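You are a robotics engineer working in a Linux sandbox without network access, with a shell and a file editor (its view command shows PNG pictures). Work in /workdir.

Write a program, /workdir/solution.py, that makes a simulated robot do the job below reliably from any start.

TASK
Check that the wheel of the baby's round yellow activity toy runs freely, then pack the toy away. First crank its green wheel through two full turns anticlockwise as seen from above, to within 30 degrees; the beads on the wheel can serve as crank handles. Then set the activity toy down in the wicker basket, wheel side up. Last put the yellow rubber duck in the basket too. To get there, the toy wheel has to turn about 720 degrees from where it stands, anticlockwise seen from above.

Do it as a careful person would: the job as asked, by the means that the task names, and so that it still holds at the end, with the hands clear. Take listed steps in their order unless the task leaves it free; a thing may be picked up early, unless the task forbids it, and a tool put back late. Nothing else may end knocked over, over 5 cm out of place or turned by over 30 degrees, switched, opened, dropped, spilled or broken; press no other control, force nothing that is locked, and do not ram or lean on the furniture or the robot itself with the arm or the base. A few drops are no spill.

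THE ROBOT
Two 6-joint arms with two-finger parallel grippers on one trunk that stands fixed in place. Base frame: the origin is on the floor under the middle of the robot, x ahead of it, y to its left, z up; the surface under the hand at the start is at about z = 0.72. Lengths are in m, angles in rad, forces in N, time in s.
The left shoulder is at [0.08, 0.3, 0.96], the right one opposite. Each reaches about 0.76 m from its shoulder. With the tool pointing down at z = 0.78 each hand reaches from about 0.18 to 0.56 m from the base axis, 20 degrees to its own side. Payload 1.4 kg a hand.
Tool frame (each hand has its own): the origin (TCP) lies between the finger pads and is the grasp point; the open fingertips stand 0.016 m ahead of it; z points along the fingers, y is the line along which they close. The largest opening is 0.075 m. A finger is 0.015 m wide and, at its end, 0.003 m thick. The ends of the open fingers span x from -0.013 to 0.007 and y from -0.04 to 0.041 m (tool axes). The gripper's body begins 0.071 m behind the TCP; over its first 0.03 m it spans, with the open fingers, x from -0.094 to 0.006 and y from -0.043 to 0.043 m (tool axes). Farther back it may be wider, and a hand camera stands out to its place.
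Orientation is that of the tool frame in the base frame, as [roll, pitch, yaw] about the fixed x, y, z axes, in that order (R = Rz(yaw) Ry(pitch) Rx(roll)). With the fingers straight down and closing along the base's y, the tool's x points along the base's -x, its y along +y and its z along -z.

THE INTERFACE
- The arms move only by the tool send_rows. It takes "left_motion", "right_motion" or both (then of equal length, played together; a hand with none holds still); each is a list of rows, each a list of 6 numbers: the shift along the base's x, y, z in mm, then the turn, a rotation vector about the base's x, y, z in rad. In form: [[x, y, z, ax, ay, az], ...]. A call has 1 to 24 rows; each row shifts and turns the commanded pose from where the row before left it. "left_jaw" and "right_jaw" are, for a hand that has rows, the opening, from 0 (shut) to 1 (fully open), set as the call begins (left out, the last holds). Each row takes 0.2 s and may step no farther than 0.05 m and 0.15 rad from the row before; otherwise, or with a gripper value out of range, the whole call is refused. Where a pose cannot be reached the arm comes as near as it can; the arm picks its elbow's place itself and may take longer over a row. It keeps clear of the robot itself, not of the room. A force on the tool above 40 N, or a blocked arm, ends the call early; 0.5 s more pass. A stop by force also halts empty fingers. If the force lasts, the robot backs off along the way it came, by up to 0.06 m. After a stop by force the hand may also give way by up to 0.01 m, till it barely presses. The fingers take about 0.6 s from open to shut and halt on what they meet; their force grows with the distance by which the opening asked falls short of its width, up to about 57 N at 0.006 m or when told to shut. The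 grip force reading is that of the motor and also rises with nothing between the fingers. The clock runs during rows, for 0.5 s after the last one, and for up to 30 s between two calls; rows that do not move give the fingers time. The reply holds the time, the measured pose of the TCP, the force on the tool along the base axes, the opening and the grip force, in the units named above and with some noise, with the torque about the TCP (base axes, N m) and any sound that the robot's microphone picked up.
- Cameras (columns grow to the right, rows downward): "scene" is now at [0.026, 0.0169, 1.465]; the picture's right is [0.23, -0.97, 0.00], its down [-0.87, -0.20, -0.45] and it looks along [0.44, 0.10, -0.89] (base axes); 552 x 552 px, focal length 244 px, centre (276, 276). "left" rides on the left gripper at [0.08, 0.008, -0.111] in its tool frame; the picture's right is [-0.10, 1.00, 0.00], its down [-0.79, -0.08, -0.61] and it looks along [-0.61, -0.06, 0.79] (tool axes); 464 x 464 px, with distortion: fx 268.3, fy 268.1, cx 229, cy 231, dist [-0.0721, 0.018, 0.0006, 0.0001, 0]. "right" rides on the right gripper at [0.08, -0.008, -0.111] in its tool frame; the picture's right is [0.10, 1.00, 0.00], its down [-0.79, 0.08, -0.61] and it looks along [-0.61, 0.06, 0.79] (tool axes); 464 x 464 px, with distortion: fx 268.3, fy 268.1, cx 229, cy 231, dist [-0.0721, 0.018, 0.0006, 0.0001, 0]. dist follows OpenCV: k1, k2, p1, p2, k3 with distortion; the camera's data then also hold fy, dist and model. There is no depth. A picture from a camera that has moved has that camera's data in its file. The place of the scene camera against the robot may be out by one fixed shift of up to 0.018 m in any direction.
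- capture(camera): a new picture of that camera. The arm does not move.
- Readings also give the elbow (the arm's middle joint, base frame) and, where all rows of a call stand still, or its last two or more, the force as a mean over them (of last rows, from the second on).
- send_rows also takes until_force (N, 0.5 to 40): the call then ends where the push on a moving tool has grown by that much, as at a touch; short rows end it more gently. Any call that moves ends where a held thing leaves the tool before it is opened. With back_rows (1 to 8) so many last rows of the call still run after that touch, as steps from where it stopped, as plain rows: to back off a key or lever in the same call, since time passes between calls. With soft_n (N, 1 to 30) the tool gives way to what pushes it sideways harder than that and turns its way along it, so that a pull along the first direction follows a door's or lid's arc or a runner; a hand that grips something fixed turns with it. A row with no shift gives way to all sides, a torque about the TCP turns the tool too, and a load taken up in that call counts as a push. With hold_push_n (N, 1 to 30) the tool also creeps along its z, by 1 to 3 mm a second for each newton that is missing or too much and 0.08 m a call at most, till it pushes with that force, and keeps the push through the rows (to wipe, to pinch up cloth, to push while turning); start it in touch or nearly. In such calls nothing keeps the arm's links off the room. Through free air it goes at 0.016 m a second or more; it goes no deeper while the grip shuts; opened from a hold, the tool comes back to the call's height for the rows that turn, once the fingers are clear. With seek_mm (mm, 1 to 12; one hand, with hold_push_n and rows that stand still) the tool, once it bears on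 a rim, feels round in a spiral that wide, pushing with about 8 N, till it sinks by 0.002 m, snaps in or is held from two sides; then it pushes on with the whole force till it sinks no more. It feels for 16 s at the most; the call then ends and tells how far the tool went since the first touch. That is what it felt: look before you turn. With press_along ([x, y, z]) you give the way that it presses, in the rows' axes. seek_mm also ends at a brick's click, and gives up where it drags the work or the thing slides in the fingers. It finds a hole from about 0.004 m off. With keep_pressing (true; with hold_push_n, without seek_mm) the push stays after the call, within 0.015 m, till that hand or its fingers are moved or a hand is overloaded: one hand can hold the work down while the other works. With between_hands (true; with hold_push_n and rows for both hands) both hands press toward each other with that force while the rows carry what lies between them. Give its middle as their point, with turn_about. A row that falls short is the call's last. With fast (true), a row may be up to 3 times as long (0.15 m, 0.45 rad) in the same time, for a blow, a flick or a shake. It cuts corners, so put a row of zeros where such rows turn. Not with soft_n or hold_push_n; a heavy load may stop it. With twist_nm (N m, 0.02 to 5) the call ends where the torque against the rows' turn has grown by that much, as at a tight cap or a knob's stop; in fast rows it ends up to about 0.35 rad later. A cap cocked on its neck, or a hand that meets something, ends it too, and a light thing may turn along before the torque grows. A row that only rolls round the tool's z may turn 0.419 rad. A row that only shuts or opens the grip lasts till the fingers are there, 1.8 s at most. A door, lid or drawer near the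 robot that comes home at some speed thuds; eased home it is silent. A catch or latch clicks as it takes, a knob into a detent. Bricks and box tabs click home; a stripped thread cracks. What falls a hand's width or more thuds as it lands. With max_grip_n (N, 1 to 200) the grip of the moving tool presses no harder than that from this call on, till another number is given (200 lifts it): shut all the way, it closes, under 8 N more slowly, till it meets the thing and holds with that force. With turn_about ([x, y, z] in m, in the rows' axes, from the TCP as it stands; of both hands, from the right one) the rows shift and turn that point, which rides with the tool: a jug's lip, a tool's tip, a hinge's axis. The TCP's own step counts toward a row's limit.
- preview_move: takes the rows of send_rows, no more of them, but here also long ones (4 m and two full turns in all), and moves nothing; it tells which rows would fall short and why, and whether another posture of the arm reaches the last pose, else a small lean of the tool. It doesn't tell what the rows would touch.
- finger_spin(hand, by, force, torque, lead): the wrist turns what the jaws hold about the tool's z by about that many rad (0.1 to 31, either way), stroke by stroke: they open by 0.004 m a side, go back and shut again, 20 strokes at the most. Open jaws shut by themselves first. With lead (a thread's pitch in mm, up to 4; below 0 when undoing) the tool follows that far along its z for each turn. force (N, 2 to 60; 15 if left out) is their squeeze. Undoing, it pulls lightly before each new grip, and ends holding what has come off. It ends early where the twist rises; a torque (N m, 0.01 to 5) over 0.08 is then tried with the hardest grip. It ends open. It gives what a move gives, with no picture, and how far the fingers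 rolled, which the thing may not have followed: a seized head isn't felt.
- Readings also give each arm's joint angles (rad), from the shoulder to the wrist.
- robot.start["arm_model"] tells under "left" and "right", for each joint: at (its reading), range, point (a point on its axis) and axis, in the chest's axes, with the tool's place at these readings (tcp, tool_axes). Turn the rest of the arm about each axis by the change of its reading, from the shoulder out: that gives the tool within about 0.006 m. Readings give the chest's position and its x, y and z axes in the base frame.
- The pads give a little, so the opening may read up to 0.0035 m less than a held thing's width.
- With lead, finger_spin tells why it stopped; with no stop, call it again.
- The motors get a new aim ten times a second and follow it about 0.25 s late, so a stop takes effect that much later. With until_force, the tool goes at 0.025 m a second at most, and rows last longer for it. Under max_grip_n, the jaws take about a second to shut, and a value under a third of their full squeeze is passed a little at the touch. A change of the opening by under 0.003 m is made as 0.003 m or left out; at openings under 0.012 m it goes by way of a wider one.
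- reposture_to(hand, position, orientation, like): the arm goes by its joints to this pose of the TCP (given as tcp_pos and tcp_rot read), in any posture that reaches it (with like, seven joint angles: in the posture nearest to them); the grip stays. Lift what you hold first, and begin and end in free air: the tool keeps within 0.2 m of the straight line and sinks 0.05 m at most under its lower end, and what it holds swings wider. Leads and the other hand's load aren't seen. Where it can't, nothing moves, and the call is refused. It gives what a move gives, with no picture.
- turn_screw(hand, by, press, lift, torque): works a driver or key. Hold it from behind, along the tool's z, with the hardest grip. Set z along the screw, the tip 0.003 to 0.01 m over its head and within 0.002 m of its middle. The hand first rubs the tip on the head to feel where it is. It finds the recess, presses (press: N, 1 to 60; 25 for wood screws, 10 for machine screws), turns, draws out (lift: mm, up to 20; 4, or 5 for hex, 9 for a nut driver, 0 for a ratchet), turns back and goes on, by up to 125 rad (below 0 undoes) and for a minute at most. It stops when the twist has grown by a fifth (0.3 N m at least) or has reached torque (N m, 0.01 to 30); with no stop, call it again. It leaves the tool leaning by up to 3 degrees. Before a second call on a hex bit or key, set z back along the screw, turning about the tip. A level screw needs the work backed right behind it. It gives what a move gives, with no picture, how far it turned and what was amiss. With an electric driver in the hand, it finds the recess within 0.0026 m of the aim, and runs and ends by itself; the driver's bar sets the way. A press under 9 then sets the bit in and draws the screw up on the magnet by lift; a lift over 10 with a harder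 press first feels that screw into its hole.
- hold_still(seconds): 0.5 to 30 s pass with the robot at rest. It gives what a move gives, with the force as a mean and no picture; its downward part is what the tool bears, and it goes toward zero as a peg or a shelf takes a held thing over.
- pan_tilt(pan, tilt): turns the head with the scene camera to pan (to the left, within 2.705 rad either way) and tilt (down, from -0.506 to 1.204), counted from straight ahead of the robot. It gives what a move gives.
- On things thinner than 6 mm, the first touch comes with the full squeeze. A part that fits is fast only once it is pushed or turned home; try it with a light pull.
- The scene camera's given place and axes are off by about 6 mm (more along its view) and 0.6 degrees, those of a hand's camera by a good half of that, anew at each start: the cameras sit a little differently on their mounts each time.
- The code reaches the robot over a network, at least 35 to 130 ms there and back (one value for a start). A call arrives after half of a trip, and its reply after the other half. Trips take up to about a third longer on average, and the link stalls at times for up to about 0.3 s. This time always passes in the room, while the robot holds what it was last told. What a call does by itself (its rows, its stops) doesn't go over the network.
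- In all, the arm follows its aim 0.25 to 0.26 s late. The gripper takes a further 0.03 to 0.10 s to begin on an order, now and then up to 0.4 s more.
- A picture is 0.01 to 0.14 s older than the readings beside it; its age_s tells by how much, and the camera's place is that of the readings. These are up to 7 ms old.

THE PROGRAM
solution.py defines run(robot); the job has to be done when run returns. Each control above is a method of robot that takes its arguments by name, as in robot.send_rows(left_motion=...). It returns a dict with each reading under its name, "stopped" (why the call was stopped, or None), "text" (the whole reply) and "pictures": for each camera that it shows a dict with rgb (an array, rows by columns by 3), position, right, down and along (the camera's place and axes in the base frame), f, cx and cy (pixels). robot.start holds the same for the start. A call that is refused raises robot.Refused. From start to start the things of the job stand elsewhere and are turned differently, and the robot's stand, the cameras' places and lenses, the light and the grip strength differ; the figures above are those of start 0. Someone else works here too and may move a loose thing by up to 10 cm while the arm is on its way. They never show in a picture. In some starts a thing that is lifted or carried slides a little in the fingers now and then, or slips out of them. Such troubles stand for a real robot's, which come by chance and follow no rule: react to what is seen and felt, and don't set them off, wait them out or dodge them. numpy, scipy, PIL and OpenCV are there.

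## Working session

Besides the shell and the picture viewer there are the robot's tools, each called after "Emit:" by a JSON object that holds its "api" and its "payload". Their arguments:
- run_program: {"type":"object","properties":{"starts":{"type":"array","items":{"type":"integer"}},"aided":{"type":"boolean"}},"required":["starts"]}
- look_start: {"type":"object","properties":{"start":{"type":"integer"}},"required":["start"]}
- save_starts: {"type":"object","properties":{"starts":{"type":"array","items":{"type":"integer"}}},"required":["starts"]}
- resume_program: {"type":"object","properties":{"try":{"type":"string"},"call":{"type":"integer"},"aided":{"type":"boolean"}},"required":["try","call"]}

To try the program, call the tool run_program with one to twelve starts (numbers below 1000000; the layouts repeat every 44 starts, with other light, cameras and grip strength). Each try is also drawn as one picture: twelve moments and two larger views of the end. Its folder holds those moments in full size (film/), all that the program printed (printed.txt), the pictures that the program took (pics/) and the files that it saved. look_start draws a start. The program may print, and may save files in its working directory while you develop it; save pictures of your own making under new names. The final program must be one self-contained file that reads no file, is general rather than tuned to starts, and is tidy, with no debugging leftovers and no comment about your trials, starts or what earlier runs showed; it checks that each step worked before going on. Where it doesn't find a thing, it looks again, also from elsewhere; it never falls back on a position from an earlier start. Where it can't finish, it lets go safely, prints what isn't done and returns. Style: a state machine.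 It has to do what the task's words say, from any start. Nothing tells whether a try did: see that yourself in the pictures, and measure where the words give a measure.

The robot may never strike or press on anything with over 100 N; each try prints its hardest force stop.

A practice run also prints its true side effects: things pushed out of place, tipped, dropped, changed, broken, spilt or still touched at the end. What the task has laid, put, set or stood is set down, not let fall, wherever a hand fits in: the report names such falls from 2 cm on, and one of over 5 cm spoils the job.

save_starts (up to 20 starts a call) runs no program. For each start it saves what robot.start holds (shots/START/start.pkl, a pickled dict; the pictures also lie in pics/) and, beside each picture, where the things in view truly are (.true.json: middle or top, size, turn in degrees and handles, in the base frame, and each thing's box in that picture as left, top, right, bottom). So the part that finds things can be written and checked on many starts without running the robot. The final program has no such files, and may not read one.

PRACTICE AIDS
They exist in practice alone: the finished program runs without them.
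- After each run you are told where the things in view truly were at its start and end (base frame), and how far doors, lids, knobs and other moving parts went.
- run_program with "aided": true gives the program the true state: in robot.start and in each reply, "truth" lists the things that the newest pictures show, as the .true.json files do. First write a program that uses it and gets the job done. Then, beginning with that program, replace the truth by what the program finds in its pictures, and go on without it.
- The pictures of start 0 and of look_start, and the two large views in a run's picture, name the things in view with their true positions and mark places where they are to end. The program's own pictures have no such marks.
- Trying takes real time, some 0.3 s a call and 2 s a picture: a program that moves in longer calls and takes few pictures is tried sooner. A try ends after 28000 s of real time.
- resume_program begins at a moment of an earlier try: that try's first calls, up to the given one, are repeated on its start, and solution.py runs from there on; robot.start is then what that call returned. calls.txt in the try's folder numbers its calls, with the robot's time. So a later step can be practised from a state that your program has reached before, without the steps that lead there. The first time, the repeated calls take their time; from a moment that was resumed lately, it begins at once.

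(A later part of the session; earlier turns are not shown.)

Emit:
{"api": "run_program", "payload": {"starts": [7,4,9,12,16,1], "aided": true}}

```text
start 7: the program ran to its end; ended at 350 s after 276 calls; force stops 0; side effects: none; picture: runs/006_start7/film.png
truly, at the start (base frame, m): toy wheel middle [0.392, -0.045, 0.759], turned to 0.0 degrees (shut 0.0, open 180.0); baby activity toy middle [0.392, -0.043, 0.736], turned -5.0 degrees; wicker basket top [0.388, 0.225, 0.728], turned -178.0 degrees; rubber duck middle [0.58, -0.268, 0.758], turned 2.0 degrees; wicker basket middle [0.388, 0.225, 0.785], turned -178.0 degrees; toy car middle [0.3, -0.32, 0.751], turned -90.0 degrees; right toy key middle [0.434, -0.085, 0.754], slid to -0.0 (shut 0.0, open 0.003); left toy key middle [0.344, -0.077, 0.754], slid to -0.0 (shut 0.0, open 0.003); screwdriver middle [0.63, -0.468, 0.731], turned 84.0 degrees; screwdriver middle [0.668, 0.451, 0.733], turned 42.0 degrees; left teal door pivot pin middle [0.604, 0.547, 0.733], slid to -0.0 (shut 0.0, open 0.008); left teal door handle screw middle [0.598, 0.582, 0.754], turned to -0.0 degrees (shut 0.0, open 720.0); left pink door pivot pin middle [0.647, 0.577, 0.785], slid to -0.0 (shut 0.0, open 0.008)
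truly, at the end (base frame, m): toy wheel middle [0.444, 0.227, 0.767], turned to 714.4 degrees (shut 0.0, open 180.0); baby activity toy middle [0.444, 0.229, 0.744], turned 1.0 degrees; wicker basket top [0.388, 0.225, 0.728], turned -178.0 degrees; rubber duck middle [0.3, 0.195, 0.766], turned 52.0 degrees; wicker basket middle [0.388, 0.225, 0.785], turned -178.0 degrees; toy car middle [0.3, -0.32, 0.751], turned -90.0 degrees; cabinet top panel middle [0.284, -0.815, 0.74], turned -94.0 degrees
truly, parts that move: toy wheel turns from 0 (shut) to 180 (open) degrees: 0 at the start, 0 to 718.8 on the way, 714.4 at the end; right toy key slides from 0 (shut) to 3 (open) mm: -0 at the start, -0 to -0 on the way, -0 at the end; left toy key slides from 0 (shut) to 3 (open) mm: -0 at the start, -0 to -0 on the way, -0 at the end; left teal door pivot pin slides from 0 (shut) to 8 (open) mm: -0 at the start, -0 to -0 on the way, -0 at the end; left teal door handle screw turns from 0 (shut) to 720 (open) degrees: -0 at the start, -0 to -0 on the way, -0 at the end; left pink door pivot pin slides from 0 (shut) to 8 (open) mm: -0 at the start, -0 to -0 on the way, -0 at the end; right orange cabinet door turns from 0 (shut) to 150 (open) degrees: 0 at the start, 0 to 0 on the way, 0 at the end; left orange cabinet door turns from 0 (shut) to 150 (open) degrees: 0 at the start, 0 to 0 on the way, 0 at the end
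ost 2.5 yaw 45 tilt 8 stroke 0 stop False
[221  277.1] approach
      #226 duck q 0.87 at [ 0.382 -0.028  0.753] yaw 3 lean 0.0 in tool [-10.9   5.2  79.5] miss [-17.8  -4.3  74.8]  gap 0.068 ([0.377, -0.038, 0.758], 2.0, 0, '')
[226  289.1] decide
      plan left rubber duck cost 1.5 yaw 44 tilt 8 stroke 0 stop False
[226  289.1] approach
      #229 duck q 0.89 at [ 0.383 -0.028  0.753] yaw 3 lean 0.0 in tool [-5.6 -0.3 70.3] miss [-10.9   0.4  66.4]  gap 0.068 ([0.377, -0.038, 0.758], 2.0, 0, '')
[229  293.1] grip
      #233 duck q 0.89 at [ 0.381 -0.029  0.752] yaw 2 lean 0.0 in tool [-3.4 -0.6 27.9] miss [-2.9  0.5 24.8]  gap 0.068 ([0.377, -0.038, 0.758], 2.0, 0, '')
      #241 duck q 0.80 at [ 0.383 -0.028  0.752] yaw 3 lean 0.0 in tool [-6.5 -0.8  7.6] miss [-3.1  0.7  4.2]  gap 0.068 ([0.377, -0.038, 0.758], 2.0, 0, '')
      #249 duck q 0.82 at [ 0.382 -0.028  0.752] yaw 3 lean 0.0 in tool [-3.9 -0.8  1.5] miss [ 0.3  0.8 -1.5]  gap 0.068 ([0.377, -0.038, 0.758], 2.0, 0, '')
[250  311.0] lift
      #252 duck q 0.84 at [ 0.378 -0.024  0.789] yaw 3 lean 1.4 in tool [-3.5 -0.   0.3]   gap 0.0421 ([0.374, -0.034, 0.793], 2.0, 1, '')
[252  312.9] carry_to_basket
      #255 duck q 0.62 at [0.304 0.193 0.917] yaw 55 lean 1.1 in tool [-3.5 -0.3 -0.5]   gap 0.0421 ([0.303, 0.189, 0.924], 52.0, 0, '')
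      basket by head (array([0.39 , 0.228, 0.719]), 1.8, 0.63)
      lowered: miss [ 0.5  1.  -3.9] trail [ 1.2 -1.  13.1] z [20.5 17.9 14.1  9.3  5.6  1.9 -1.3 -1.3 -1.3 -1.4] Fz [1.3, 1.5, 0.6, 1.1, 3.0, 2.4, 1.2, 5.1, 9.0, 14.4]
[266  330.9] release
      #270 duck q 0.57 at [0.3   0.197 0.759] yaw 54 lean 0.0 in tool [-2.1 -2.4 59.9] miss [-3.6 -6.4 56.7]  gap 0.0623 ([0.3, 0.195, 0.766], 52.0, 0, '')
[270  334.4] survey
      basket by head (array([0.39 , 0.228, 0.719]), 1.7, 0.79)
      basket (array([0.389, 0.228]), 2.1) toy [0.444 0.231 0.721] duck [0.3   0.197 0.728] shift [-0.008  0.006  0.006] [array([ 0.862, -5.446,  0.   ]), array([-2.178,  2.174,  0.   ])]
[273  339.9] decide
[273  339.9] verify
      #275  toy q 0.76 at [0.442 0.231 0.741] yaw 2 lean 0.0 in tool [-130.3   16.8  215.8]  turned 714.6 skew [ 0.7 -5.6] gap 0.0623 ([0.444, 0.229, 0.744], 1.0, 0, 714.4)
      #275 duck q 0.64 at [0.297 0.199 0.762] yaw 51 lean 0.0 in tool [ -2.9 -31.3 194.4] miss [  9.4  32.9 191.7]  gap 0.0623 ([0.3, 0.195, 0.766], 52.0, 0, '')
[275  344.4] finish
Done: the wheel turned 715 degrees; the toy and the duck are in the basket.
calls 276 time 349.6 cpu 20

start 4: the program ran to its end; ended at 859 s after 581 calls; force stops 0; side effects: baby toy on the floor; baby toy was dropped, not set down; baby activity toy was let fall 60 cm into its place; picture: runs/006_start4/film.png
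truly, at the start (base frame, m): toy wheel middle [0.603, -0.18, 0.759], turned to 0.0 degrees (shut 0.0, open 180.0); baby activity toy middle [0.604, -0.178, 0.736], turned -37.0 degrees; wicker basket top [0.474, 0.214, 0.728], turned -180.0 degrees; rubber duck middle [0.716, -0.399, 0.758], turned 37.0 degrees; wicker basket middle [0.474, 0.214, 0.785], turned -180.0 degrees; toy car middle [0.45, -0.47, 0.751], turned -90.0 degrees; right toy key middle [0.617, -0.235, 0.754], slid to -0.0 (shut 0.0, open 0.003); right pink door pivot pin middle [0.608, 0.55, 0.866], slid to -0.0 (shut 0.0, open 0.008); right pink door handle screw middle [0.641, 0.533, 0.884], turned to 0.0 degrees (shut 0.0, open 720.0); screwdriver middle [0.818, 0.301, 0.733], turned 42.0 degrees; right teal door pivot pin middle [0.678, 0.614, 0.759], slid to -0.0 (shut 0.0, open 0.008)
truly, at the end (base frame, m): toy wheel middle [0.339, -0.046, 0.039], turned to 117.5 degrees (shut 0.0, open 180.0); baby activity toy middle [0.337, -0.046, 0.017], turned 108.0 degrees; wicker basket top [0.474, 0.214, 0.728], turned -180.0 degrees; rubber duck middle [0.716, -0.399, 0.758], turned 37.0 degrees; wicker basket middle [0.474, 0.214, 0.785], turned -180.0 degrees; toy car middle [0.45, -0.47, 0.751], turned -90.0 degrees
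truly, parts that move: toy wheel turns from 0 (shut) to 180 (open) degrees: 0 at the start, -6.1 to 169.9 on the way, 117.5 at the end; right toy key slides from 0 (shut) to 3 (open) mm: -0 at the start, -0 to -0 on the way, -0 at the end; right pink door pivot pin slides from 0 (shut) to 8 (open) mm: -0 at the start, -0 to -0 on the way, -0 at the end; right pink door handle screw turns from 0 (shut) to 720 (open) degrees: 0 at the start, 0 to 0 on the way, 0 at the end; right teal door pivot pin slides from 0 (shut) to 8 (open) mm: -0 at the start, -0 to -0 on the way, -0 at the end; left toy key slides from 0 (shut) to 3 (open) mm: -0 at the start, -0 to -0 on the way, -0 at the end
(array([0.474, 0.212, 0.722]), 1.3, 0.85)
      basket (array([0.476, 0.213]), 0.4) toy None duck [ 0.74  -0.412  0.704] shift [ 0.011 -0.007 -0.019] [array([ 0.714, -3.452,  0.   ]), array([-0.385, -3.555,  0.   ])]
[528  774.1] decide
[528  774.1] search
      #530 activity toy NOT SEEN ([0.337, -0.046, 0.017], 108.0, 0, 117.5)
      #532 activity toy NOT SEEN ([0.337, -0.046, 0.017], 108.0, 0, 117.5)
      #534 activity toy NOT SEEN ([0.337, -0.046, 0.017], 108.0, 0, 117.5)
      #536 activity toy NOT SEEN ([0.337, -0.046, 0.017], 108.0, 0, 117.5)
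      #538 activity toy NOT SEEN ([0.337, -0.046, 0.017], 108.0, 0, 117.5)
      #542 activity toy NOT SEEN ([0.337, -0.046, 0.017], 108.0, 0, 117.5)
      #544 activity toy NOT SEEN ([0.337, -0.046, 0.017], 108.0, 0, 117.5)
      #546 activity toy NOT SEEN ([0.337, -0.046, 0.017], 108.0, 0, 117.5)
      #548 activity toy NOT SEEN ([0.337, -0.046, 0.017], 108.0, 0, 117.5)
      #550 activity toy NOT SEEN ([0.337, -0.046, 0.017], 108.0, 0, 117.5)
      #552 activity toy NOT SEEN ([0.337, -0.046, 0.017], 108.0, 0, 117.5)
Setback: the activity toy is nowhere to be seen
[552  809.7] recover
[552  809.7] survey
      basket by head (array([0.474, 0.212, 0.722]), 1.3, 0.86)
      basket (array([0.476, 0.213]), 0.4) toy None duck [ 0.74  -0.412  0.704] shift [ 0.011 -0.007 -0.019] [array([ 0.714, -3.452,  0.   ]), array([-0.385, -3.555,  0.   ])]
[555  816.8] decide
[555  816.8] search
      #557 activity toy NOT SEEN ([0.337, -0.046, 0.017], 108.0, 0, 117.5)
      #559 activity toy NOT SEEN ([0.337, -0.046, 0.017], 108.0, 0, 117.5)
      #561 activity toy NOT SEEN ([0.337, -0.046, 0.017], 108.0, 0, 117.5)
      #563 activity toy NOT SEEN ([0.337, -0.046, 0.017], 108.0, 0, 117.5)
      #565 activity toy NOT SEEN ([0.337, -0.046, 0.017], 108.0, 0, 117.5)
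      #569 activity toy NOT SEEN ([0.337, -0.046, 0.017], 108.0, 0, 117.5)
      #571 activity toy NOT SEEN ([0.337, -0.046, 0.017], 108.0, 0, 117.5)
      #573 activity toy NOT SEEN ([0.337, -0.046, 0.017], 108.0, 0, 117.5)
      #575 activity toy NOT SEEN ([0.337, -0.046, 0.017], 108.0, 0, 117.5)
      #577 activity toy NOT SEEN ([0.337, -0.046, 0.017], 108.0, 0, 117.5)
      #579 activity toy NOT SEEN ([0.337, -0.046, 0.017], 108.0, 0, 117.5)
Setback: the activity toy is nowhere to be seen
[579  852.2] give_up
[579  852.2] recover
Not done: turning the wheel twice round; setting the toy down in the basket; putting the duck in the basket
calls 581 time 859.4 cpu 27

start 9: the program ran to its end; ended at 337 s after 240 calls; force stops 0; side effects: none; picture: runs/006_start9/film.png
truly, at the start (base frame, m): toy wheel middle [0.286, -0.281, 0.759], turned to 0.0 degrees (shut 0.0, open 180.0); baby activity toy middle [0.285, -0.282, 0.736], turned 134.0 degrees; wicker basket top [0.494, -0.062, 0.728], turned -44.0 degrees; rubber duck middle [0.172, -0.528, 0.758], turned -112.0 degrees; wicker basket middle [0.494, -0.062, 0.785], turned -44.0 degrees; left toy key middle [0.344, -0.288, 0.754], slid to -0.0 (shut 0.0, open 0.003); right toy key middle [0.281, -0.223, 0.754], slid to -0.0 (shut 0.0, open 0.003); microfibre cloth middle [0.731, -0.491, 0.726], its own corners [[0.685, -0.389, 0.723], [0.603, -0.501, 0.732], [0.796, -0.458, 0.728], [0.859, -0.479, 0.724]], 62% lying open; toy car middle [0.021, -0.474, 0.751], turned -135.0 degrees
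truly, at the end (base frame, m): toy wheel middle [0.452, -0.033, 0.767], turned to 720.2 degrees (shut 0.0, open 180.0); baby activity toy middle [0.451, -0.034, 0.744], turned 132.0 degrees; wicker basket top [0.494, -0.062, 0.728], turned -44.0 degrees; rubber duck middle [0.524, -0.169, 0.766], turned 84.0 degrees; wicker basket middle [0.494, -0.062, 0.785], turned -44.0 degrees; toy car middle [0.021, -0.474, 0.751], turned -135.0 degrees; screwdriver middle [0.15, -0.812, 0.731], turned 39.0 degrees
truly, parts that move: toy wheel turns from 0 (shut) to 180 (open) degrees: 0 at the start, 0 to 720.3 on the way, 720.2 at the end; left toy key slides from 0 (shut) to 3 (open) mm: -0 at the start, -0 to -0 on the way, -0 at the end; right toy key slides from 0 (shut) to 3 (open) mm: -0 at the start, -0 to -0 on the way, -0 at the end; left teal door pivot pin slides from 0 (shut) to 8 (open) mm: -0 at the start, -0 to -0 on the way, -0 at the end; right orange cabinet door turns from 0 (shut) to 150 (open) degrees: 0 at the start, 0 to 0 on the way, 0 at the end; left orange cabinet door turns from 0 (shut) to 150 (open) degrees: 0 at the start, 0 to 0 on the way, 0 at the end; left teal door handle screw turns from 0 (shut) to 720 (open) degrees: -0 at the start, -0 to -0 on the way, -0 at the end; right pink door pivot pin slides from 0 (shut) to 8 (open) mm: -0 at the start, -0 to -0 on the way, -0 at the end
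5.6, 0.92)
      basket (array([ 0.482, -0.064]), 135.7) toy [ 0.45  -0.029  0.729] duck [ 0.186 -0.522  0.725] shift [-0.009  0.007 -0.019] [array([0., 0., 0.]), array([0.729, 0.648, 0.   ])]
[197  269.2] decide
      plan right rubber duck cost 3.2 yaw -86 tilt 0 stroke 0 stop False
[197  269.2] approach
      #200 duck q 0.90 at [ 0.183 -0.521  0.754] yaw -162 lean 0.0 in tool [-8.  -0.2 70.7] miss [ 3.8  1.2 67.7]  gap 0.0681 ([0.188, -0.522, 0.758], -167.0, 0, '')
[200  275.4] grip
      #203 duck q 0.93 at [ 0.182 -0.521  0.753] yaw -162 lean 0.0 in tool [-5.1 -2.1 27.5] miss [ 2.  -1.2 24.5]  gap 0.0681 ([0.188, -0.522, 0.758], -167.0, 0, '')
      #205 duck q 0.91 at [ 0.182 -0.521  0.753] yaw -162 lean 0.0 in tool [-3.4  0.5  9.7] miss [-0.8  0.2  6.7]  gap 0.0681 ([0.188, -0.522, 0.758], -167.0, 0, '')
      #211 duck q 0.86 at [ 0.183 -0.52   0.754] yaw -162 lean 0.0 in tool [-2.6  0.6  1.8] miss [-1.5 -0.2 -1.2]  gap 0.0681 ([0.188, -0.522, 0.758], -167.0, 0, '')
[212  284.5] lift
      #214 duck q 0.80 at [ 0.182 -0.518  0.795] yaw -162 lean 1.1 in tool [-2.1 -0.7  1.6]   gap 0.0422 ([0.187, -0.519, 0.798], -167.0, 1, '')
[214  286.2] carry_to_basket
      #220 duck q 0.77 at [ 0.528 -0.164  0.919] yaw 88 lean 6.8 in tool [ 0.4 -1.5 -0.3]   gap 0.0422 ([0.523, -0.168, 0.92], 83.0, 7, '')
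      basket by head (array([ 0.482, -0.064,  0.719]), 135.5, 0.68)
      lowered: miss [0.6 0.2 3.4] trail [ 4.7  0.8 12.4] z [23.6 19.5 15.7 12.4  7.9  4.7  4.   3.8] Fz [1.5, -0.2, 0.6, 0.6, 1.1, 2.1, 3.2, 4.3]
[229  313.7] release
      #233 duck q 0.89 at [ 0.528 -0.167  0.766] yaw 87 lean 0.0 in tool [ 1.  -1.  57.8] miss [-8.3  4.3 54.2]  gap 0.0622 ([0.524, -0.169, 0.766], 84.0, 0, '')
[233  317.1] survey
      basket by head (array([ 0.482, -0.064,  0.718]), 135.6, 0.91)
      basket (array([ 0.482, -0.064]), 135.7) toy [ 0.45  -0.029  0.729] duck [ 0.528 -0.167  0.735] shift [-0.009  0.007 -0.019] [array([0., 0., 0.]), array([0.729, 0.648, 0.   ])]
[237  326.3] decide
[237  326.3] verify
      #239  toy q 0.89 at [ 0.448 -0.027  0.745] yaw 135 lean 0.0 in tool [-42.6  46.4 222.6]  turned 719.9 skew [1.9 0.5] gap 0.0622 ([0.451, -0.034, 0.744], 132.0, 0, 720.2)
      #239 duck q 0.72 at [ 0.525 -0.165  0.766] yaw 84 lean 0.0 in tool [-57.6 -97.3 198.8] miss [-116.8   43.1  190.5]  gap 0.0622 ([0.524, -0.169, 0.766], 84.0, 0, '')
[239  331.7] finish
Done: the wheel turned 720 degrees; the toy and the duck are in the basket.
calls 240 time 336.8 cpu 21

start 12: the program ran to its end; ended at 13 s after 16 calls; force stops 0; side effects: none; picture: runs/006_start12/film.png
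truly, at the start (base frame, m): toy wheel middle [0.488, -0.044, 0.759], turned to 0.0 degrees (shut 0.0, open 180.0); baby activity toy middle [0.49, -0.044, 0.736], turned -101.0 degrees; wicker basket top [0.363, 0.252, 0.728], turned -19.0 degrees; rubber duck middle [0.595, -0.313, 0.758], turned 82.0 degrees; wicker basket middle [0.363, 0.252, 0.785], turned -19.0 degrees; toy car middle [0.3, -0.37, 0.751], turned -90.0 degrees; right toy key middle [0.444, -0.081, 0.754], slid to -0.0 (shut 0.0, open 0.003); left toy key middle [0.461, 0.007, 0.754], slid to -0.0 (shut 0.0, open 0.003); screwdriver middle [0.63, -0.518, 0.731], turned 84.0 degrees; screwdriver middle [0.668, 0.401, 0.733], turned 42.0 degrees
truly, at the end (base frame, m): toy wheel middle [0.488, -0.044, 0.759], turned to 0.0 degrees (shut 0.0, open 180.0); baby activity toy middle [0.49, -0.044, 0.736], turned -101.0 degrees; wicker basket top [0.363, 0.252, 0.728], turned -19.0 degrees; rubber duck middle [0.595, -0.313, 0.758], turned 82.0 degrees; wicker basket middle [0.363, 0.252, 0.785], turned -19.0 degrees; toy car middle [0.3, -0.37, 0.751], turned -90.0 degrees; right toy key middle [0.444, -0.081, 0.754], slid to -0.0 (shut 0.0, open 0.003); left toy key middle [0.461, 0.007, 0.754], slid to -0.0 (shut 0.0, open 0.003); screwdriver middle [0.63, -0.518, 0.731], turned 84.0 degrees; screwdriver middle [0.668, 0.401, 0.733], turned 42.0 degrees
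truly, parts that move: toy wheel turns from 0 (shut) to 180 (open) degrees: 0 at the start, 0 to 0 on the way, 0 at the end; right toy key slides from 0 (shut) to 3 (open) mm: -0 at the start, -0 to -0 on the way, -0 at the end; left toy key slides from 0 (shut) to 3 (open) mm: -0 at the start, -0 to -0 on the way, -0 at the end
s the arm can: row 1 (row 1: the arm would meet the robot's body; short by 0.013 m and 0.087 rad)"]
Setback: the left arm did not get where it was sent
[  7    5.7] recover
[  7    5.7] survey
   TEXT ["left hand out of reach, approached as far as the arm can: row 1 (row 1: the arm would meet the robot's body; short by 0.013 m and 0.087 rad)"]
Setback: the left arm did not get where it was sent
[  8    6.4] recover
[  8    6.4] survey
   TEXT ["left hand out of reach, approached as far as the arm can: row 1 (row 1: the arm would meet the robot's body; short by 0.014 m and 0.087 rad)"]
Setback: the left arm did not get where it was sent
[  9    7.2] recover
[  9    7.2] survey
   TEXT ["left hand out of reach, approached as far as the arm can: row 1 (row 1: the arm would meet the robot's body; short by 0.014 m and 0.087 rad)"]
Setback: the left arm did not get where it was sent
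[ 10    8.2] recover
[ 10    8.2] survey
   TEXT ["left hand out of reach, approached as far as the arm can: row 1 (row 1: the arm would meet the robot's body; short by 0.014 m and 0.087 rad)"]
Setback: the left arm did not get where it was sent
[ 11    9.0] recover
[ 11    9.0] survey
   TEXT ["left hand out of reach, approached as far as the arm can: row 1 (row 1: the arm would meet the robot's body; short by 0.013 m and 0.087 rad)"]
Setback: the left arm did not get where it was sent
[ 12    9.8] recover
[ 12    9.8] survey
   TEXT ["left hand out of reach, approached as far as the arm can: row 1 (row 1: the arm would meet the robot's body; short by 0.013 m and 0.087 rad)"]
Setback: the left arm did not get where it was sent
[ 13   10.6] recover
[ 13   10.6] survey
   TEXT ["left hand out of reach, approached as far as the arm can: row 1 (row 1: the arm would meet the robot's body; short by 0.014 m and 0.087 rad)"]
Setback: the left arm did not get where it was sent
[ 14   11.3] recover
[ 14   11.3] survey
   TEXT ["left hand out of reach, approached as far as the arm can: row 1 (row 1: the arm would meet the robot's body; short by 0.014 m and 0.087 rad)"]
Setback: the left arm did not get where it was sent
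[ 15   12.1] give_up
[ 15   12.1] recover
   TEXT ["left hand out of reach, approached as far as the arm can: row 1 (row 1: the arm would meet the robot's body; short by 0.013 m and 0.087 rad)"]
Setback: the left arm did not get where it was sent
Not done: turning the wheel twice round; setting the toy down in the basket; putting the duck in the basket
calls 16 time 12.9 cpu 0

start 16: the program ran to its end; ended at 321 s after 238 calls; force stops 0; side effects: none; picture: runs/006_start16/film.png
truly, at the start (base frame, m): toy wheel middle [0.354, -0.151, 0.759], turned to 0.0 degrees (shut 0.0, open 180.0); baby activity toy middle [0.356, -0.152, 0.736], turned -129.0 degrees; wicker basket top [0.464, 0.229, 0.728], turned -85.0 degrees; rubber duck middle [0.561, -0.212, 0.758], turned 28.0 degrees; wicker basket middle [0.464, 0.229, 0.785], turned -85.0 degrees; toy car middle [0.35, -0.42, 0.751], turned -90.0 degrees; right toy key middle [0.298, -0.163, 0.754], slid to -0.0 (shut 0.0, open 0.003); left toy key middle [0.354, -0.093, 0.754], slid to -0.0 (shut 0.0, open 0.003); screwdriver middle [0.718, 0.351, 0.733], turned 42.0 degrees; screwdriver middle [0.68, -0.568, 0.731], turned 84.0 degrees; loose right pink cabinet door middle [0.692, 0.627, 0.855], turned 132.0 degrees
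truly, at the end (base frame, m): toy wheel middle [0.46, 0.179, 0.767], turned to 718.0 degrees (shut 0.0, open 180.0); baby activity toy middle [0.46, 0.177, 0.744], turned -175.0 degrees; wicker basket top [0.464, 0.229, 0.728], turned -85.0 degrees; rubber duck middle [0.46, 0.325, 0.766], turned 127.0 degrees; wicker basket middle [0.464, 0.229, 0.785], turned -85.0 degrees; toy car middle [0.35, -0.42, 0.751], turned -90.0 degrees
truly, parts that move: toy wheel turns from 0 (shut) to 180 (open) degrees: 0 at the start, 0 to 719.6 on the way, 718 at the end; right toy key slides from 0 (shut) to 3 (open) mm: -0 at the start, -0 to -0 on the way, -0 at the end; left toy key slides from 0 (shut) to 3 (open) mm: -0 at the start, -0 to -0 on the way, -0 at the end; right orange cabinet door turns from 0 (shut) to 150 (open) degrees: 0 at the start, 0 to 0 on the way, 0 at the end; right pink door pivot pin slides from 0 (shut) to 8 (open) mm: -0 at the start, -0 to -0 on the way, -0 at the end; left teal door pivot pin slides from 0 (shut) to 8 (open) mm: -0 at the start, -0 to -0 on the way, -0 at the end
02 tilt 0 stroke 0 stop False
[190  248.9] approach
      #195 duck q 0.74 at [ 0.382 -0.096  0.759] yaw 42 lean 0.0 in tool [-11.5   4.2  68.6] miss [ 3.8  7.5 65.6]  gap 0.0678 ([0.384, -0.086, 0.758], 41.0, 0, '')
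[195  263.7] decide
      plan left rubber duck cost 2.0 yaw -101 tilt 0 stroke 0 stop False
[195  263.7] approach
      #198 duck q 0.82 at [ 0.38  -0.098  0.76 ] yaw 41 lean 0.0 in tool [-10.3   1.1  72.9] miss [ 4.2  4.3 69.9]  gap 0.0678 ([0.384, -0.086, 0.758], 41.0, 0, '')
[198  267.5] grip
      #200 duck q 0.82 at [ 0.38  -0.098  0.759] yaw 42 lean 0.0 in tool [-3.1 -0.5 29.9] miss [-0.5 -0.9 26.9]  gap 0.0678 ([0.384, -0.086, 0.758], 41.0, 0, '')
      #204 duck q 0.86 at [ 0.381 -0.097  0.759] yaw 41 lean 0.0 in tool [-2.3 -0.2  9.9] miss [-1.4 -1.   6.9]  gap 0.0678 ([0.384, -0.086, 0.758], 41.0, 0, '')
      #211 duck q 0.79 at [ 0.383 -0.096  0.759] yaw 41 lean 0.0 in tool [-2.3 -0.6  2.2] miss [-1.2 -1.3 -0.8]  gap 0.0678 ([0.384, -0.086, 0.758], 41.0, 0, '')
[212  279.0] lift
      #214 duck q 0.65 at [ 0.378 -0.093  0.787] yaw 40 lean 2.5 in tool [-3.2  0.1  3.2]   gap 0.0418 ([0.381, -0.082, 0.787], 39.0, 2, '')
[214  280.8] carry_to_basket
      #218 duck q 0.69 at [0.459 0.321 0.915] yaw 135 lean 3.5 in tool [-2.6 -0.1  3.6]   gap 0.0418 ([0.46, 0.319, 0.917], 128.0, 1, '')
      basket by head (array([0.459, 0.225, 0.72 ]), 94.7, 0.81)
      lowered: miss [-0.2  0.1  0.4] trail [ 1.8  0.5 13.4] z [21.6 17.8 15.5 10.9  7.   3.2 -0.6 -1.1 -1.4] Fz [1.8, 0.9, 0.6, 1.2, 1.8, 1.2, 2.1, 3.6, 5.9]
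[228  300.8] release
      #232 duck q 0.65 at [0.458 0.325 0.768] yaw 127 lean 0.0 in tool [-3.5  5.3 60.9] miss [-9.  -6.1 57.8]  gap 0.0619 ([0.46, 0.325, 0.766], 127.0, 0, '')
[232  304.2] survey
      basket by head (array([0.458, 0.225, 0.721]), 94.9, 0.81)
      basket (array([0.459, 0.225]), 95.6) toy [0.46  0.176 0.732] duck [0.458 0.325 0.737] shift [-0.005 -0.013 -0.002] [array([1.059, 2.991, 0.   ]), array([ 1.319, -1.92 ,  0.   ])]
[235  311.8] decide
[235  311.8] verify
      #237  toy q 0.81 at [0.461 0.174 0.746] yaw -174 lean 0.0 in tool [-88.4 -51.6 215.1]  turned 717.8 skew [1.6 2.3] gap 0.0619 ([0.46, 0.177, 0.744], -175.0, 0, 718.0)
      #237 duck q 0.90 at [0.455 0.318 0.763] yaw 125 lean 0.0 in tool [-45.9 100.3 197. ] miss [-69.4 -93.  192.9]  gap 0.0619 ([0.46, 0.325, 0.766], 127.0, 0, '')
[237  316.4] finish
Done: the wheel turned 718 degrees; the toy and the duck are in the basket.
calls 238 time 320.8 cpu 20

start 1: the program ran to its end; ended at 423 s after 346 calls; force stops 0; side effects: none; picture: runs/006_start1/film.png
truly, at the start (base frame, m): toy wheel middle [0.549, -0.192, 0.759], turned to 0.0 degrees (shut 0.0, open 180.0); baby activity toy middle [0.549, -0.19, 0.736], turned 6.0 degrees; wicker basket top [0.435, 0.203, 0.728], turned 66.0 degrees; rubber duck middle [0.504, -0.396, 0.758], turned 144.0 degrees; wicker basket middle [0.435, 0.203, 0.785], turned 66.0 degrees; toy car middle [0.4, -0.42, 0.751], turned -90.0 degrees; left toy key middle [0.508, -0.233, 0.754], slid to -0.0 (shut 0.0, open 0.003); right toy key middle [0.598, -0.223, 0.754], slid to -0.0 (shut 0.0, open 0.003); screwdriver middle [0.768, 0.351, 0.733], turned 42.0 degrees; screwdriver middle [0.73, -0.568, 0.731], turned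 84.0 degrees
truly, at the end (base frame, m): toy wheel middle [0.418, 0.154, 0.767], turned to 717.0 degrees (shut 0.0, open 180.0); baby activity toy middle [0.418, 0.156, 0.744], turned -8.0 degrees; wicker basket top [0.435, 0.203, 0.728], turned 66.0 degrees; rubber duck middle [0.501, 0.276, 0.766], turned 103.0 degrees; wicker basket middle [0.435, 0.203, 0.785], turned 66.0 degrees; toy car middle [0.4, -0.42, 0.751], turned -90.0 degrees
truly, parts that move: toy wheel turns from 0 (shut) to 180 (open) degrees: 0 at the start, -0.2 to 717.1 on the way, 717 at the end; left toy key slides from 0 (shut) to 3 (open) mm: -0 at the start, -0 to -0 on the way, -0 at the end; right toy key slides from 0 (shut) to 3 (open) mm: -0 at the start, -0 to -0 on the way, -0 at the end
), 65.8, 0.68)
      basket (array([0.439, 0.2  ]), 65.0) toy [0.419 0.154 0.728] duck [ 0.402 -0.078  0.727] shift [ 0.005 -0.016 -0.003] [array([-0.083, -0.367,  0.   ]), array([-1.384,  1.291,  0.   ])]
[296  355.5] decide
      plan left rubber duck cost 3.1 yaw -2 tilt 8 stroke 0 stop False
[296  355.5] approach
      #301 duck q 0.87 at [ 0.403 -0.083  0.756] yaw 151 lean 0.0 in tool [-8.4 -2.6 73.6] miss [-7.6 12.8 69.1]  gap 0.068 ([0.403, -0.082, 0.758], 152.0, 0, '')
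[301  367.5] grip
      #303 duck q 0.91 at [ 0.402 -0.083  0.755] yaw 150 lean 0.0 in tool [-4.4 -2.9 28.9] miss [-0.3  4.8 25.6]  gap 0.068 ([0.403, -0.082, 0.758], 152.0, 0, '')
      #311 duck q 0.89 at [ 0.403 -0.082  0.756] yaw 151 lean 0.0 in tool [-1.9  1.2  9.9] miss [-0.3 -1.5  7.1]  gap 0.068 ([0.403, -0.082, 0.758], 152.0, 0, '')
      #319 duck q 0.84 at [ 0.404 -0.081  0.755] yaw 151 lean 0.0 in tool [-2.4  1.2  4.3] miss [-0.1 -1.9  1.5]  gap 0.068 ([0.403, -0.082, 0.758], 152.0, 0, '')
[320  382.3] lift
      #322 duck q 0.76 at [ 0.398 -0.076  0.78 ] yaw 152 lean 1.1 in tool [-4.1  0.1  4.9]   gap 0.0423 ([0.398, -0.076, 0.783], 152.0, 2, '')
[322  384.1] carry_to_basket
      #325 duck q 0.75 at [0.501 0.279 0.911] yaw 99 lean 1.6 in tool [-3.7 -0.1  3.8]   gap 0.0423 ([0.501, 0.277, 0.915], 103.0, 1, '')
      basket by head (array([0.438, 0.201, 0.722]), 66.0, 0.61)
      lowered: miss [ 0.4  0.  -1.6] trail [ 0.9 -0.2 11.4] z [21.4 15.  14.4 11.7  7.9  3.8 -0.6 -1.3 -1.6] Fz [0.9, -0.5, 0.0, 0.6, 1.5, 1.7, 1.4, 4.0, 5.5]
[335  400.1] release
      #339 duck q 0.69 at [0.5   0.279 0.764] yaw 99 lean 0.0 in tool [-0.5  2.1 57.2] miss [ 5.9  4.5 54.2]  gap 0.0623 ([0.501, 0.276, 0.766], 103.0, 0, '')
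[339  404.2] survey
      basket by head (array([0.438, 0.201, 0.722]), 66.0, 0.68)
      basket (array([0.439, 0.2  ]), 65.0) toy [0.419 0.154 0.728] duck [0.5   0.279 0.733] shift [ 0.005 -0.016 -0.003] [array([-0.083, -0.367,  0.   ]), array([-1.384,  1.291,  0.   ])]
[343  413.5] decide
[343  413.5] verify
      #345  toy q 0.83 at [0.417 0.153 0.744] yaw -8 lean 0.0 in tool [-72.4 -50.8 215.7]  turned 716.8 skew [-0.7 -0.4] gap 0.0623 ([0.418, 0.156, 0.744], -8.0, 0, 717.0)
      #345 duck q 0.92 at [0.499 0.275 0.763] yaw 101 lean 0.0 in tool [-113.3  102.1  192.4] miss [-132.2  -71.3  191. ]  gap 0.0623 ([0.501, 0.276, 0.766], 103.0, 0, '')
[345  418.2] finish
Done: the wheel turned 717 degrees; the toy and the duck are in the basket.
calls 346 time 422.7 cpu 21
```

```bash
cd /workdir && ls && wc -l src/*.py dev/*.py && cat src/00_head.py src/10_geometry.py
```

```text
build.sh
dev
pics
runs
shots
solution.py
src
start0
view
    65 src/00_head.py
    84 src/10_geometry.py
   149 src/20_view.py
   140 src/30_toy.py
   117 src/35_duck.py
    90 src/40_basket.py
   191 src/50_things.py
   151 src/60_arm.py
   161 src/70_plan.py
   369 src/80_job.py
    39 dev/ba.py
    27 dev/basketba.py
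    52 dev/duckba.py
    15 dev/e1.py
    78 dev/e2.py
    26 dev/e3.py
    32 dev/explib.py
     8 dev/keys.py
    22 dev/kin.py
    22 dev/load.py
    10 dev/montage.py
    12 dev/ranges.py
     6 dev/sheet.py
    22 dev/t_basket.py
    17 dev/t_duck.py
    12 dev/t_duck2.py
    21 dev/t_plan.py
    18 dev/t_toy.py
    27 dev/tips.py
    44 dev/tips2.py
    81 dev/toyfit0.py
    79 dev/trace.py
    41 dev/xlib.py
  2228 total
"""Crank the activity toy's wheel twice round, then pack the toy and the rubber duck into the basket."""
from dataclasses import dataclass
from functools import cached_property

import cv2
import numpy as np
from scipy.ndimage import map_coordinates
from scipy.spatial.transform import Rotation

UP = np.array([0.0, 0.0, 1.0])
FINGERS_DOWN = np.diag([-1.0, 1.0, -1.0])
TABLE_Z = 0.72

WHEEL_GOAL = np.radians(720)
MAX_STEPS, MAX_SETBACKS = 300, 14

# The toy, in its own frame: the origin is on its underside, below the wheel's axle.
TOY_TOP = 0.033
TOY_RADIUS = 0.094
WHEEL_CENTRE = np.array([0.0, 0.0, 0.0378])
WHEEL_RADIUS = 0.028
BEAD_CIRCLE, BEAD_Z = 0.0171, 0.0456
KEYS = np.array([[-0.045, -0.036, 0.0339], [0.045, -0.036, 0.0339]])
KEY_RADIUS = 0.0105
LABEL = np.array([[-0.035, 0.037, 0.0335], [0.035, 0.037, 0.0335], [0.035, 0.067, 0.0335], [-0.035, 0.067, 0.0335]])

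# The basket: the origin is on its underside, in the middle, and x runs along its length.
BASKET_HEIGHT, BASKET_FLOOR = 0.13, 0.008
RIM_HALF, RIM_CORNER, RIM_TUBE = np.array([0.18, 0.125]), 0.033, 0.008
FOOT_HALF, FOOT_CORNER = np.array([0.1575, 0.1025]), 0.02
FLOOR_HALF = np.array([0.151, 0.096])

# The duck as ellipsoids (centre, radii): head, beak, body, rump, wings. The origin is on its underside, x ahead.
DUCK = np.array([[0.0161, 0, 0.0542, 0.0214, 0.0215, 0.0208], [0.0354, 0, 0.0517, 0.0076, 0.0148, 0.0046],
                 [-0.0045, 0, 0.0194, 0.0356, 0.0341, 0.0231], [-0.0236, 0, 0.0235, 0.0193, 0.0284, 0.0173],
                 [-0.0004, 0.0325, 0.0251, 0.0139, 0.0031, 0.0104], [-0.0004, -0.0325, 0.0251, 0.0139, 0.0031, 0.0104]])
DUCK_HEAD, DUCK_MIDDLE = DUCK[0, :3], np.array([0.0, 0.0, 0.031])

# A finger as its hand's camera sees it: tool x, y beyond the pad's face, tool z.
FINGER_OUTLINE = np.array([[-0.0308, 0, -0.019], [-0.0068, 0, 0.0142], [0.0055, 0, 0.0157],
                           [0.005, 0.0035, 0.0183], [0.007, 0.0058, -0.005], [0.008, 0.0095, -0.022]])

# The robot's build.
SHOULDER = np.array([0.02, 0.96])
UPPER_ARM, FOREARM, FOREARM_BEND, WRIST_LINK = 0.264, 0.2523, 0.2406, 0.074
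ROLL_AXIS, WRIST = np.array([-0.044, 0.0, 0.0]), np.array([-0.044, 0.0, -0.1664])
PLATE_MIDDLE, PLATE_HALF = np.array([0.035, 0.0, 0.86]), np.array([0.125, 0.435, 0.015])
FULL_OPENING = 0.075

# The grips that are weighed up, and how far behind a grip the hand stops to look.
GRIP_YAWS, GRIP_TILTS = np.radians(np.arange(-180, 180, 10)), np.radians([0, 8, 16, 24, 32, 40, 50])
HOVER = 0.065


class Setback(Exception):
    """A step did not work out."""


@dataclass
class Sighting:
    pose: "Pose"
    quality: float
    dial: float = 0.0


# ---------------------------------------------------------------- geometry

def turn(vector):
    """Rotation matrices of rotation vectors of any shape."""
    vector = np.array(vector, float)
    return Rotation.from_rotvec(vector.reshape(-1, 3)).as_matrix().reshape(vector.shape + (3,))


def yawed(angle):
    return turn(np.multiply.outer(angle, UP))


def rotvec(matrix):
    return Rotation.from_matrix(matrix).as_rotvec()


def righting(direction):
    """The shortest turn, as a rotation vector, that makes this direction point up."""
    return unit(np.cross(direction, UP)) * np.arccos(np.clip(direction[2], -1, 1))


def wrap(angle):
    return (angle + np.pi) % (2 * np.pi) - np.pi


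def unit(vectors):
    return vectors / (np.linalg.norm(vectors, axis=-1, keepdims=True) + 1e-12)


def circle(count):
    angles = (np.arange(count) + 0.5) * 2 * np.pi / count
    return np.stack([np.cos(angles), np.sin(angles)], -1)


def tool_axes(yaw, tilt):
    """Fingers down, leaning by `tilt` toward the bearing `yaw`, with the jaws level."""
    return yawed(yaw) @ turn(np.multiply.outer(tilt, [0.0, -1.0, 0.0])) @ FINGERS_DOWN


class Pose:
    """A rigid placement: position p and axes R."""

    def __init__(self, p, R=np.eye(3)):
        self.p, self.R = np.array(p, float), np.array(R, float)

    def __mul__(self, other):
        return Pose(self.apply(other.p), self.R @ other.R)

    def apply(self, points):
        return np.asarray(points) @ self.R.T + self.p

    def local(self, points):
        return (np.asarray(points) - self.p) @ self.R

    def inverse(self):
        return Pose(-self.p @ self.R, self.R.T)

    def shifted(self, shift):
        return Pose(self.p + shift, self.R)

    def turned(self, vector, about):
        R = turn(vector)
        return Pose(about + R @ (self.p - about), R @ self.R)

    def backed(self, distance):
        return Pose(self.p - distance * self.R[:, 2], self.R)

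    def toward(self, other, share):
        R = turn(share * rotvec(other.R @ self.R.T)) @ self.R
        return Pose(self.p + share * (other.p - self.p), R)

    def apart(self, other):
        """The distance and the angle to another pose."""
        return np.linalg.norm(other.p - self.p), np.linalg.norm(rotvec(other.R @ self.R.T))

    @property
    def yaw(self):
        return np.arctan2(self.R[1, 0] - self.R[0, 1], self.R[0, 0] + self.R[1, 1])

    @property
    def lean(self):
        return np.arccos(np.clip(self.R[2, 2], -1, 1))
```

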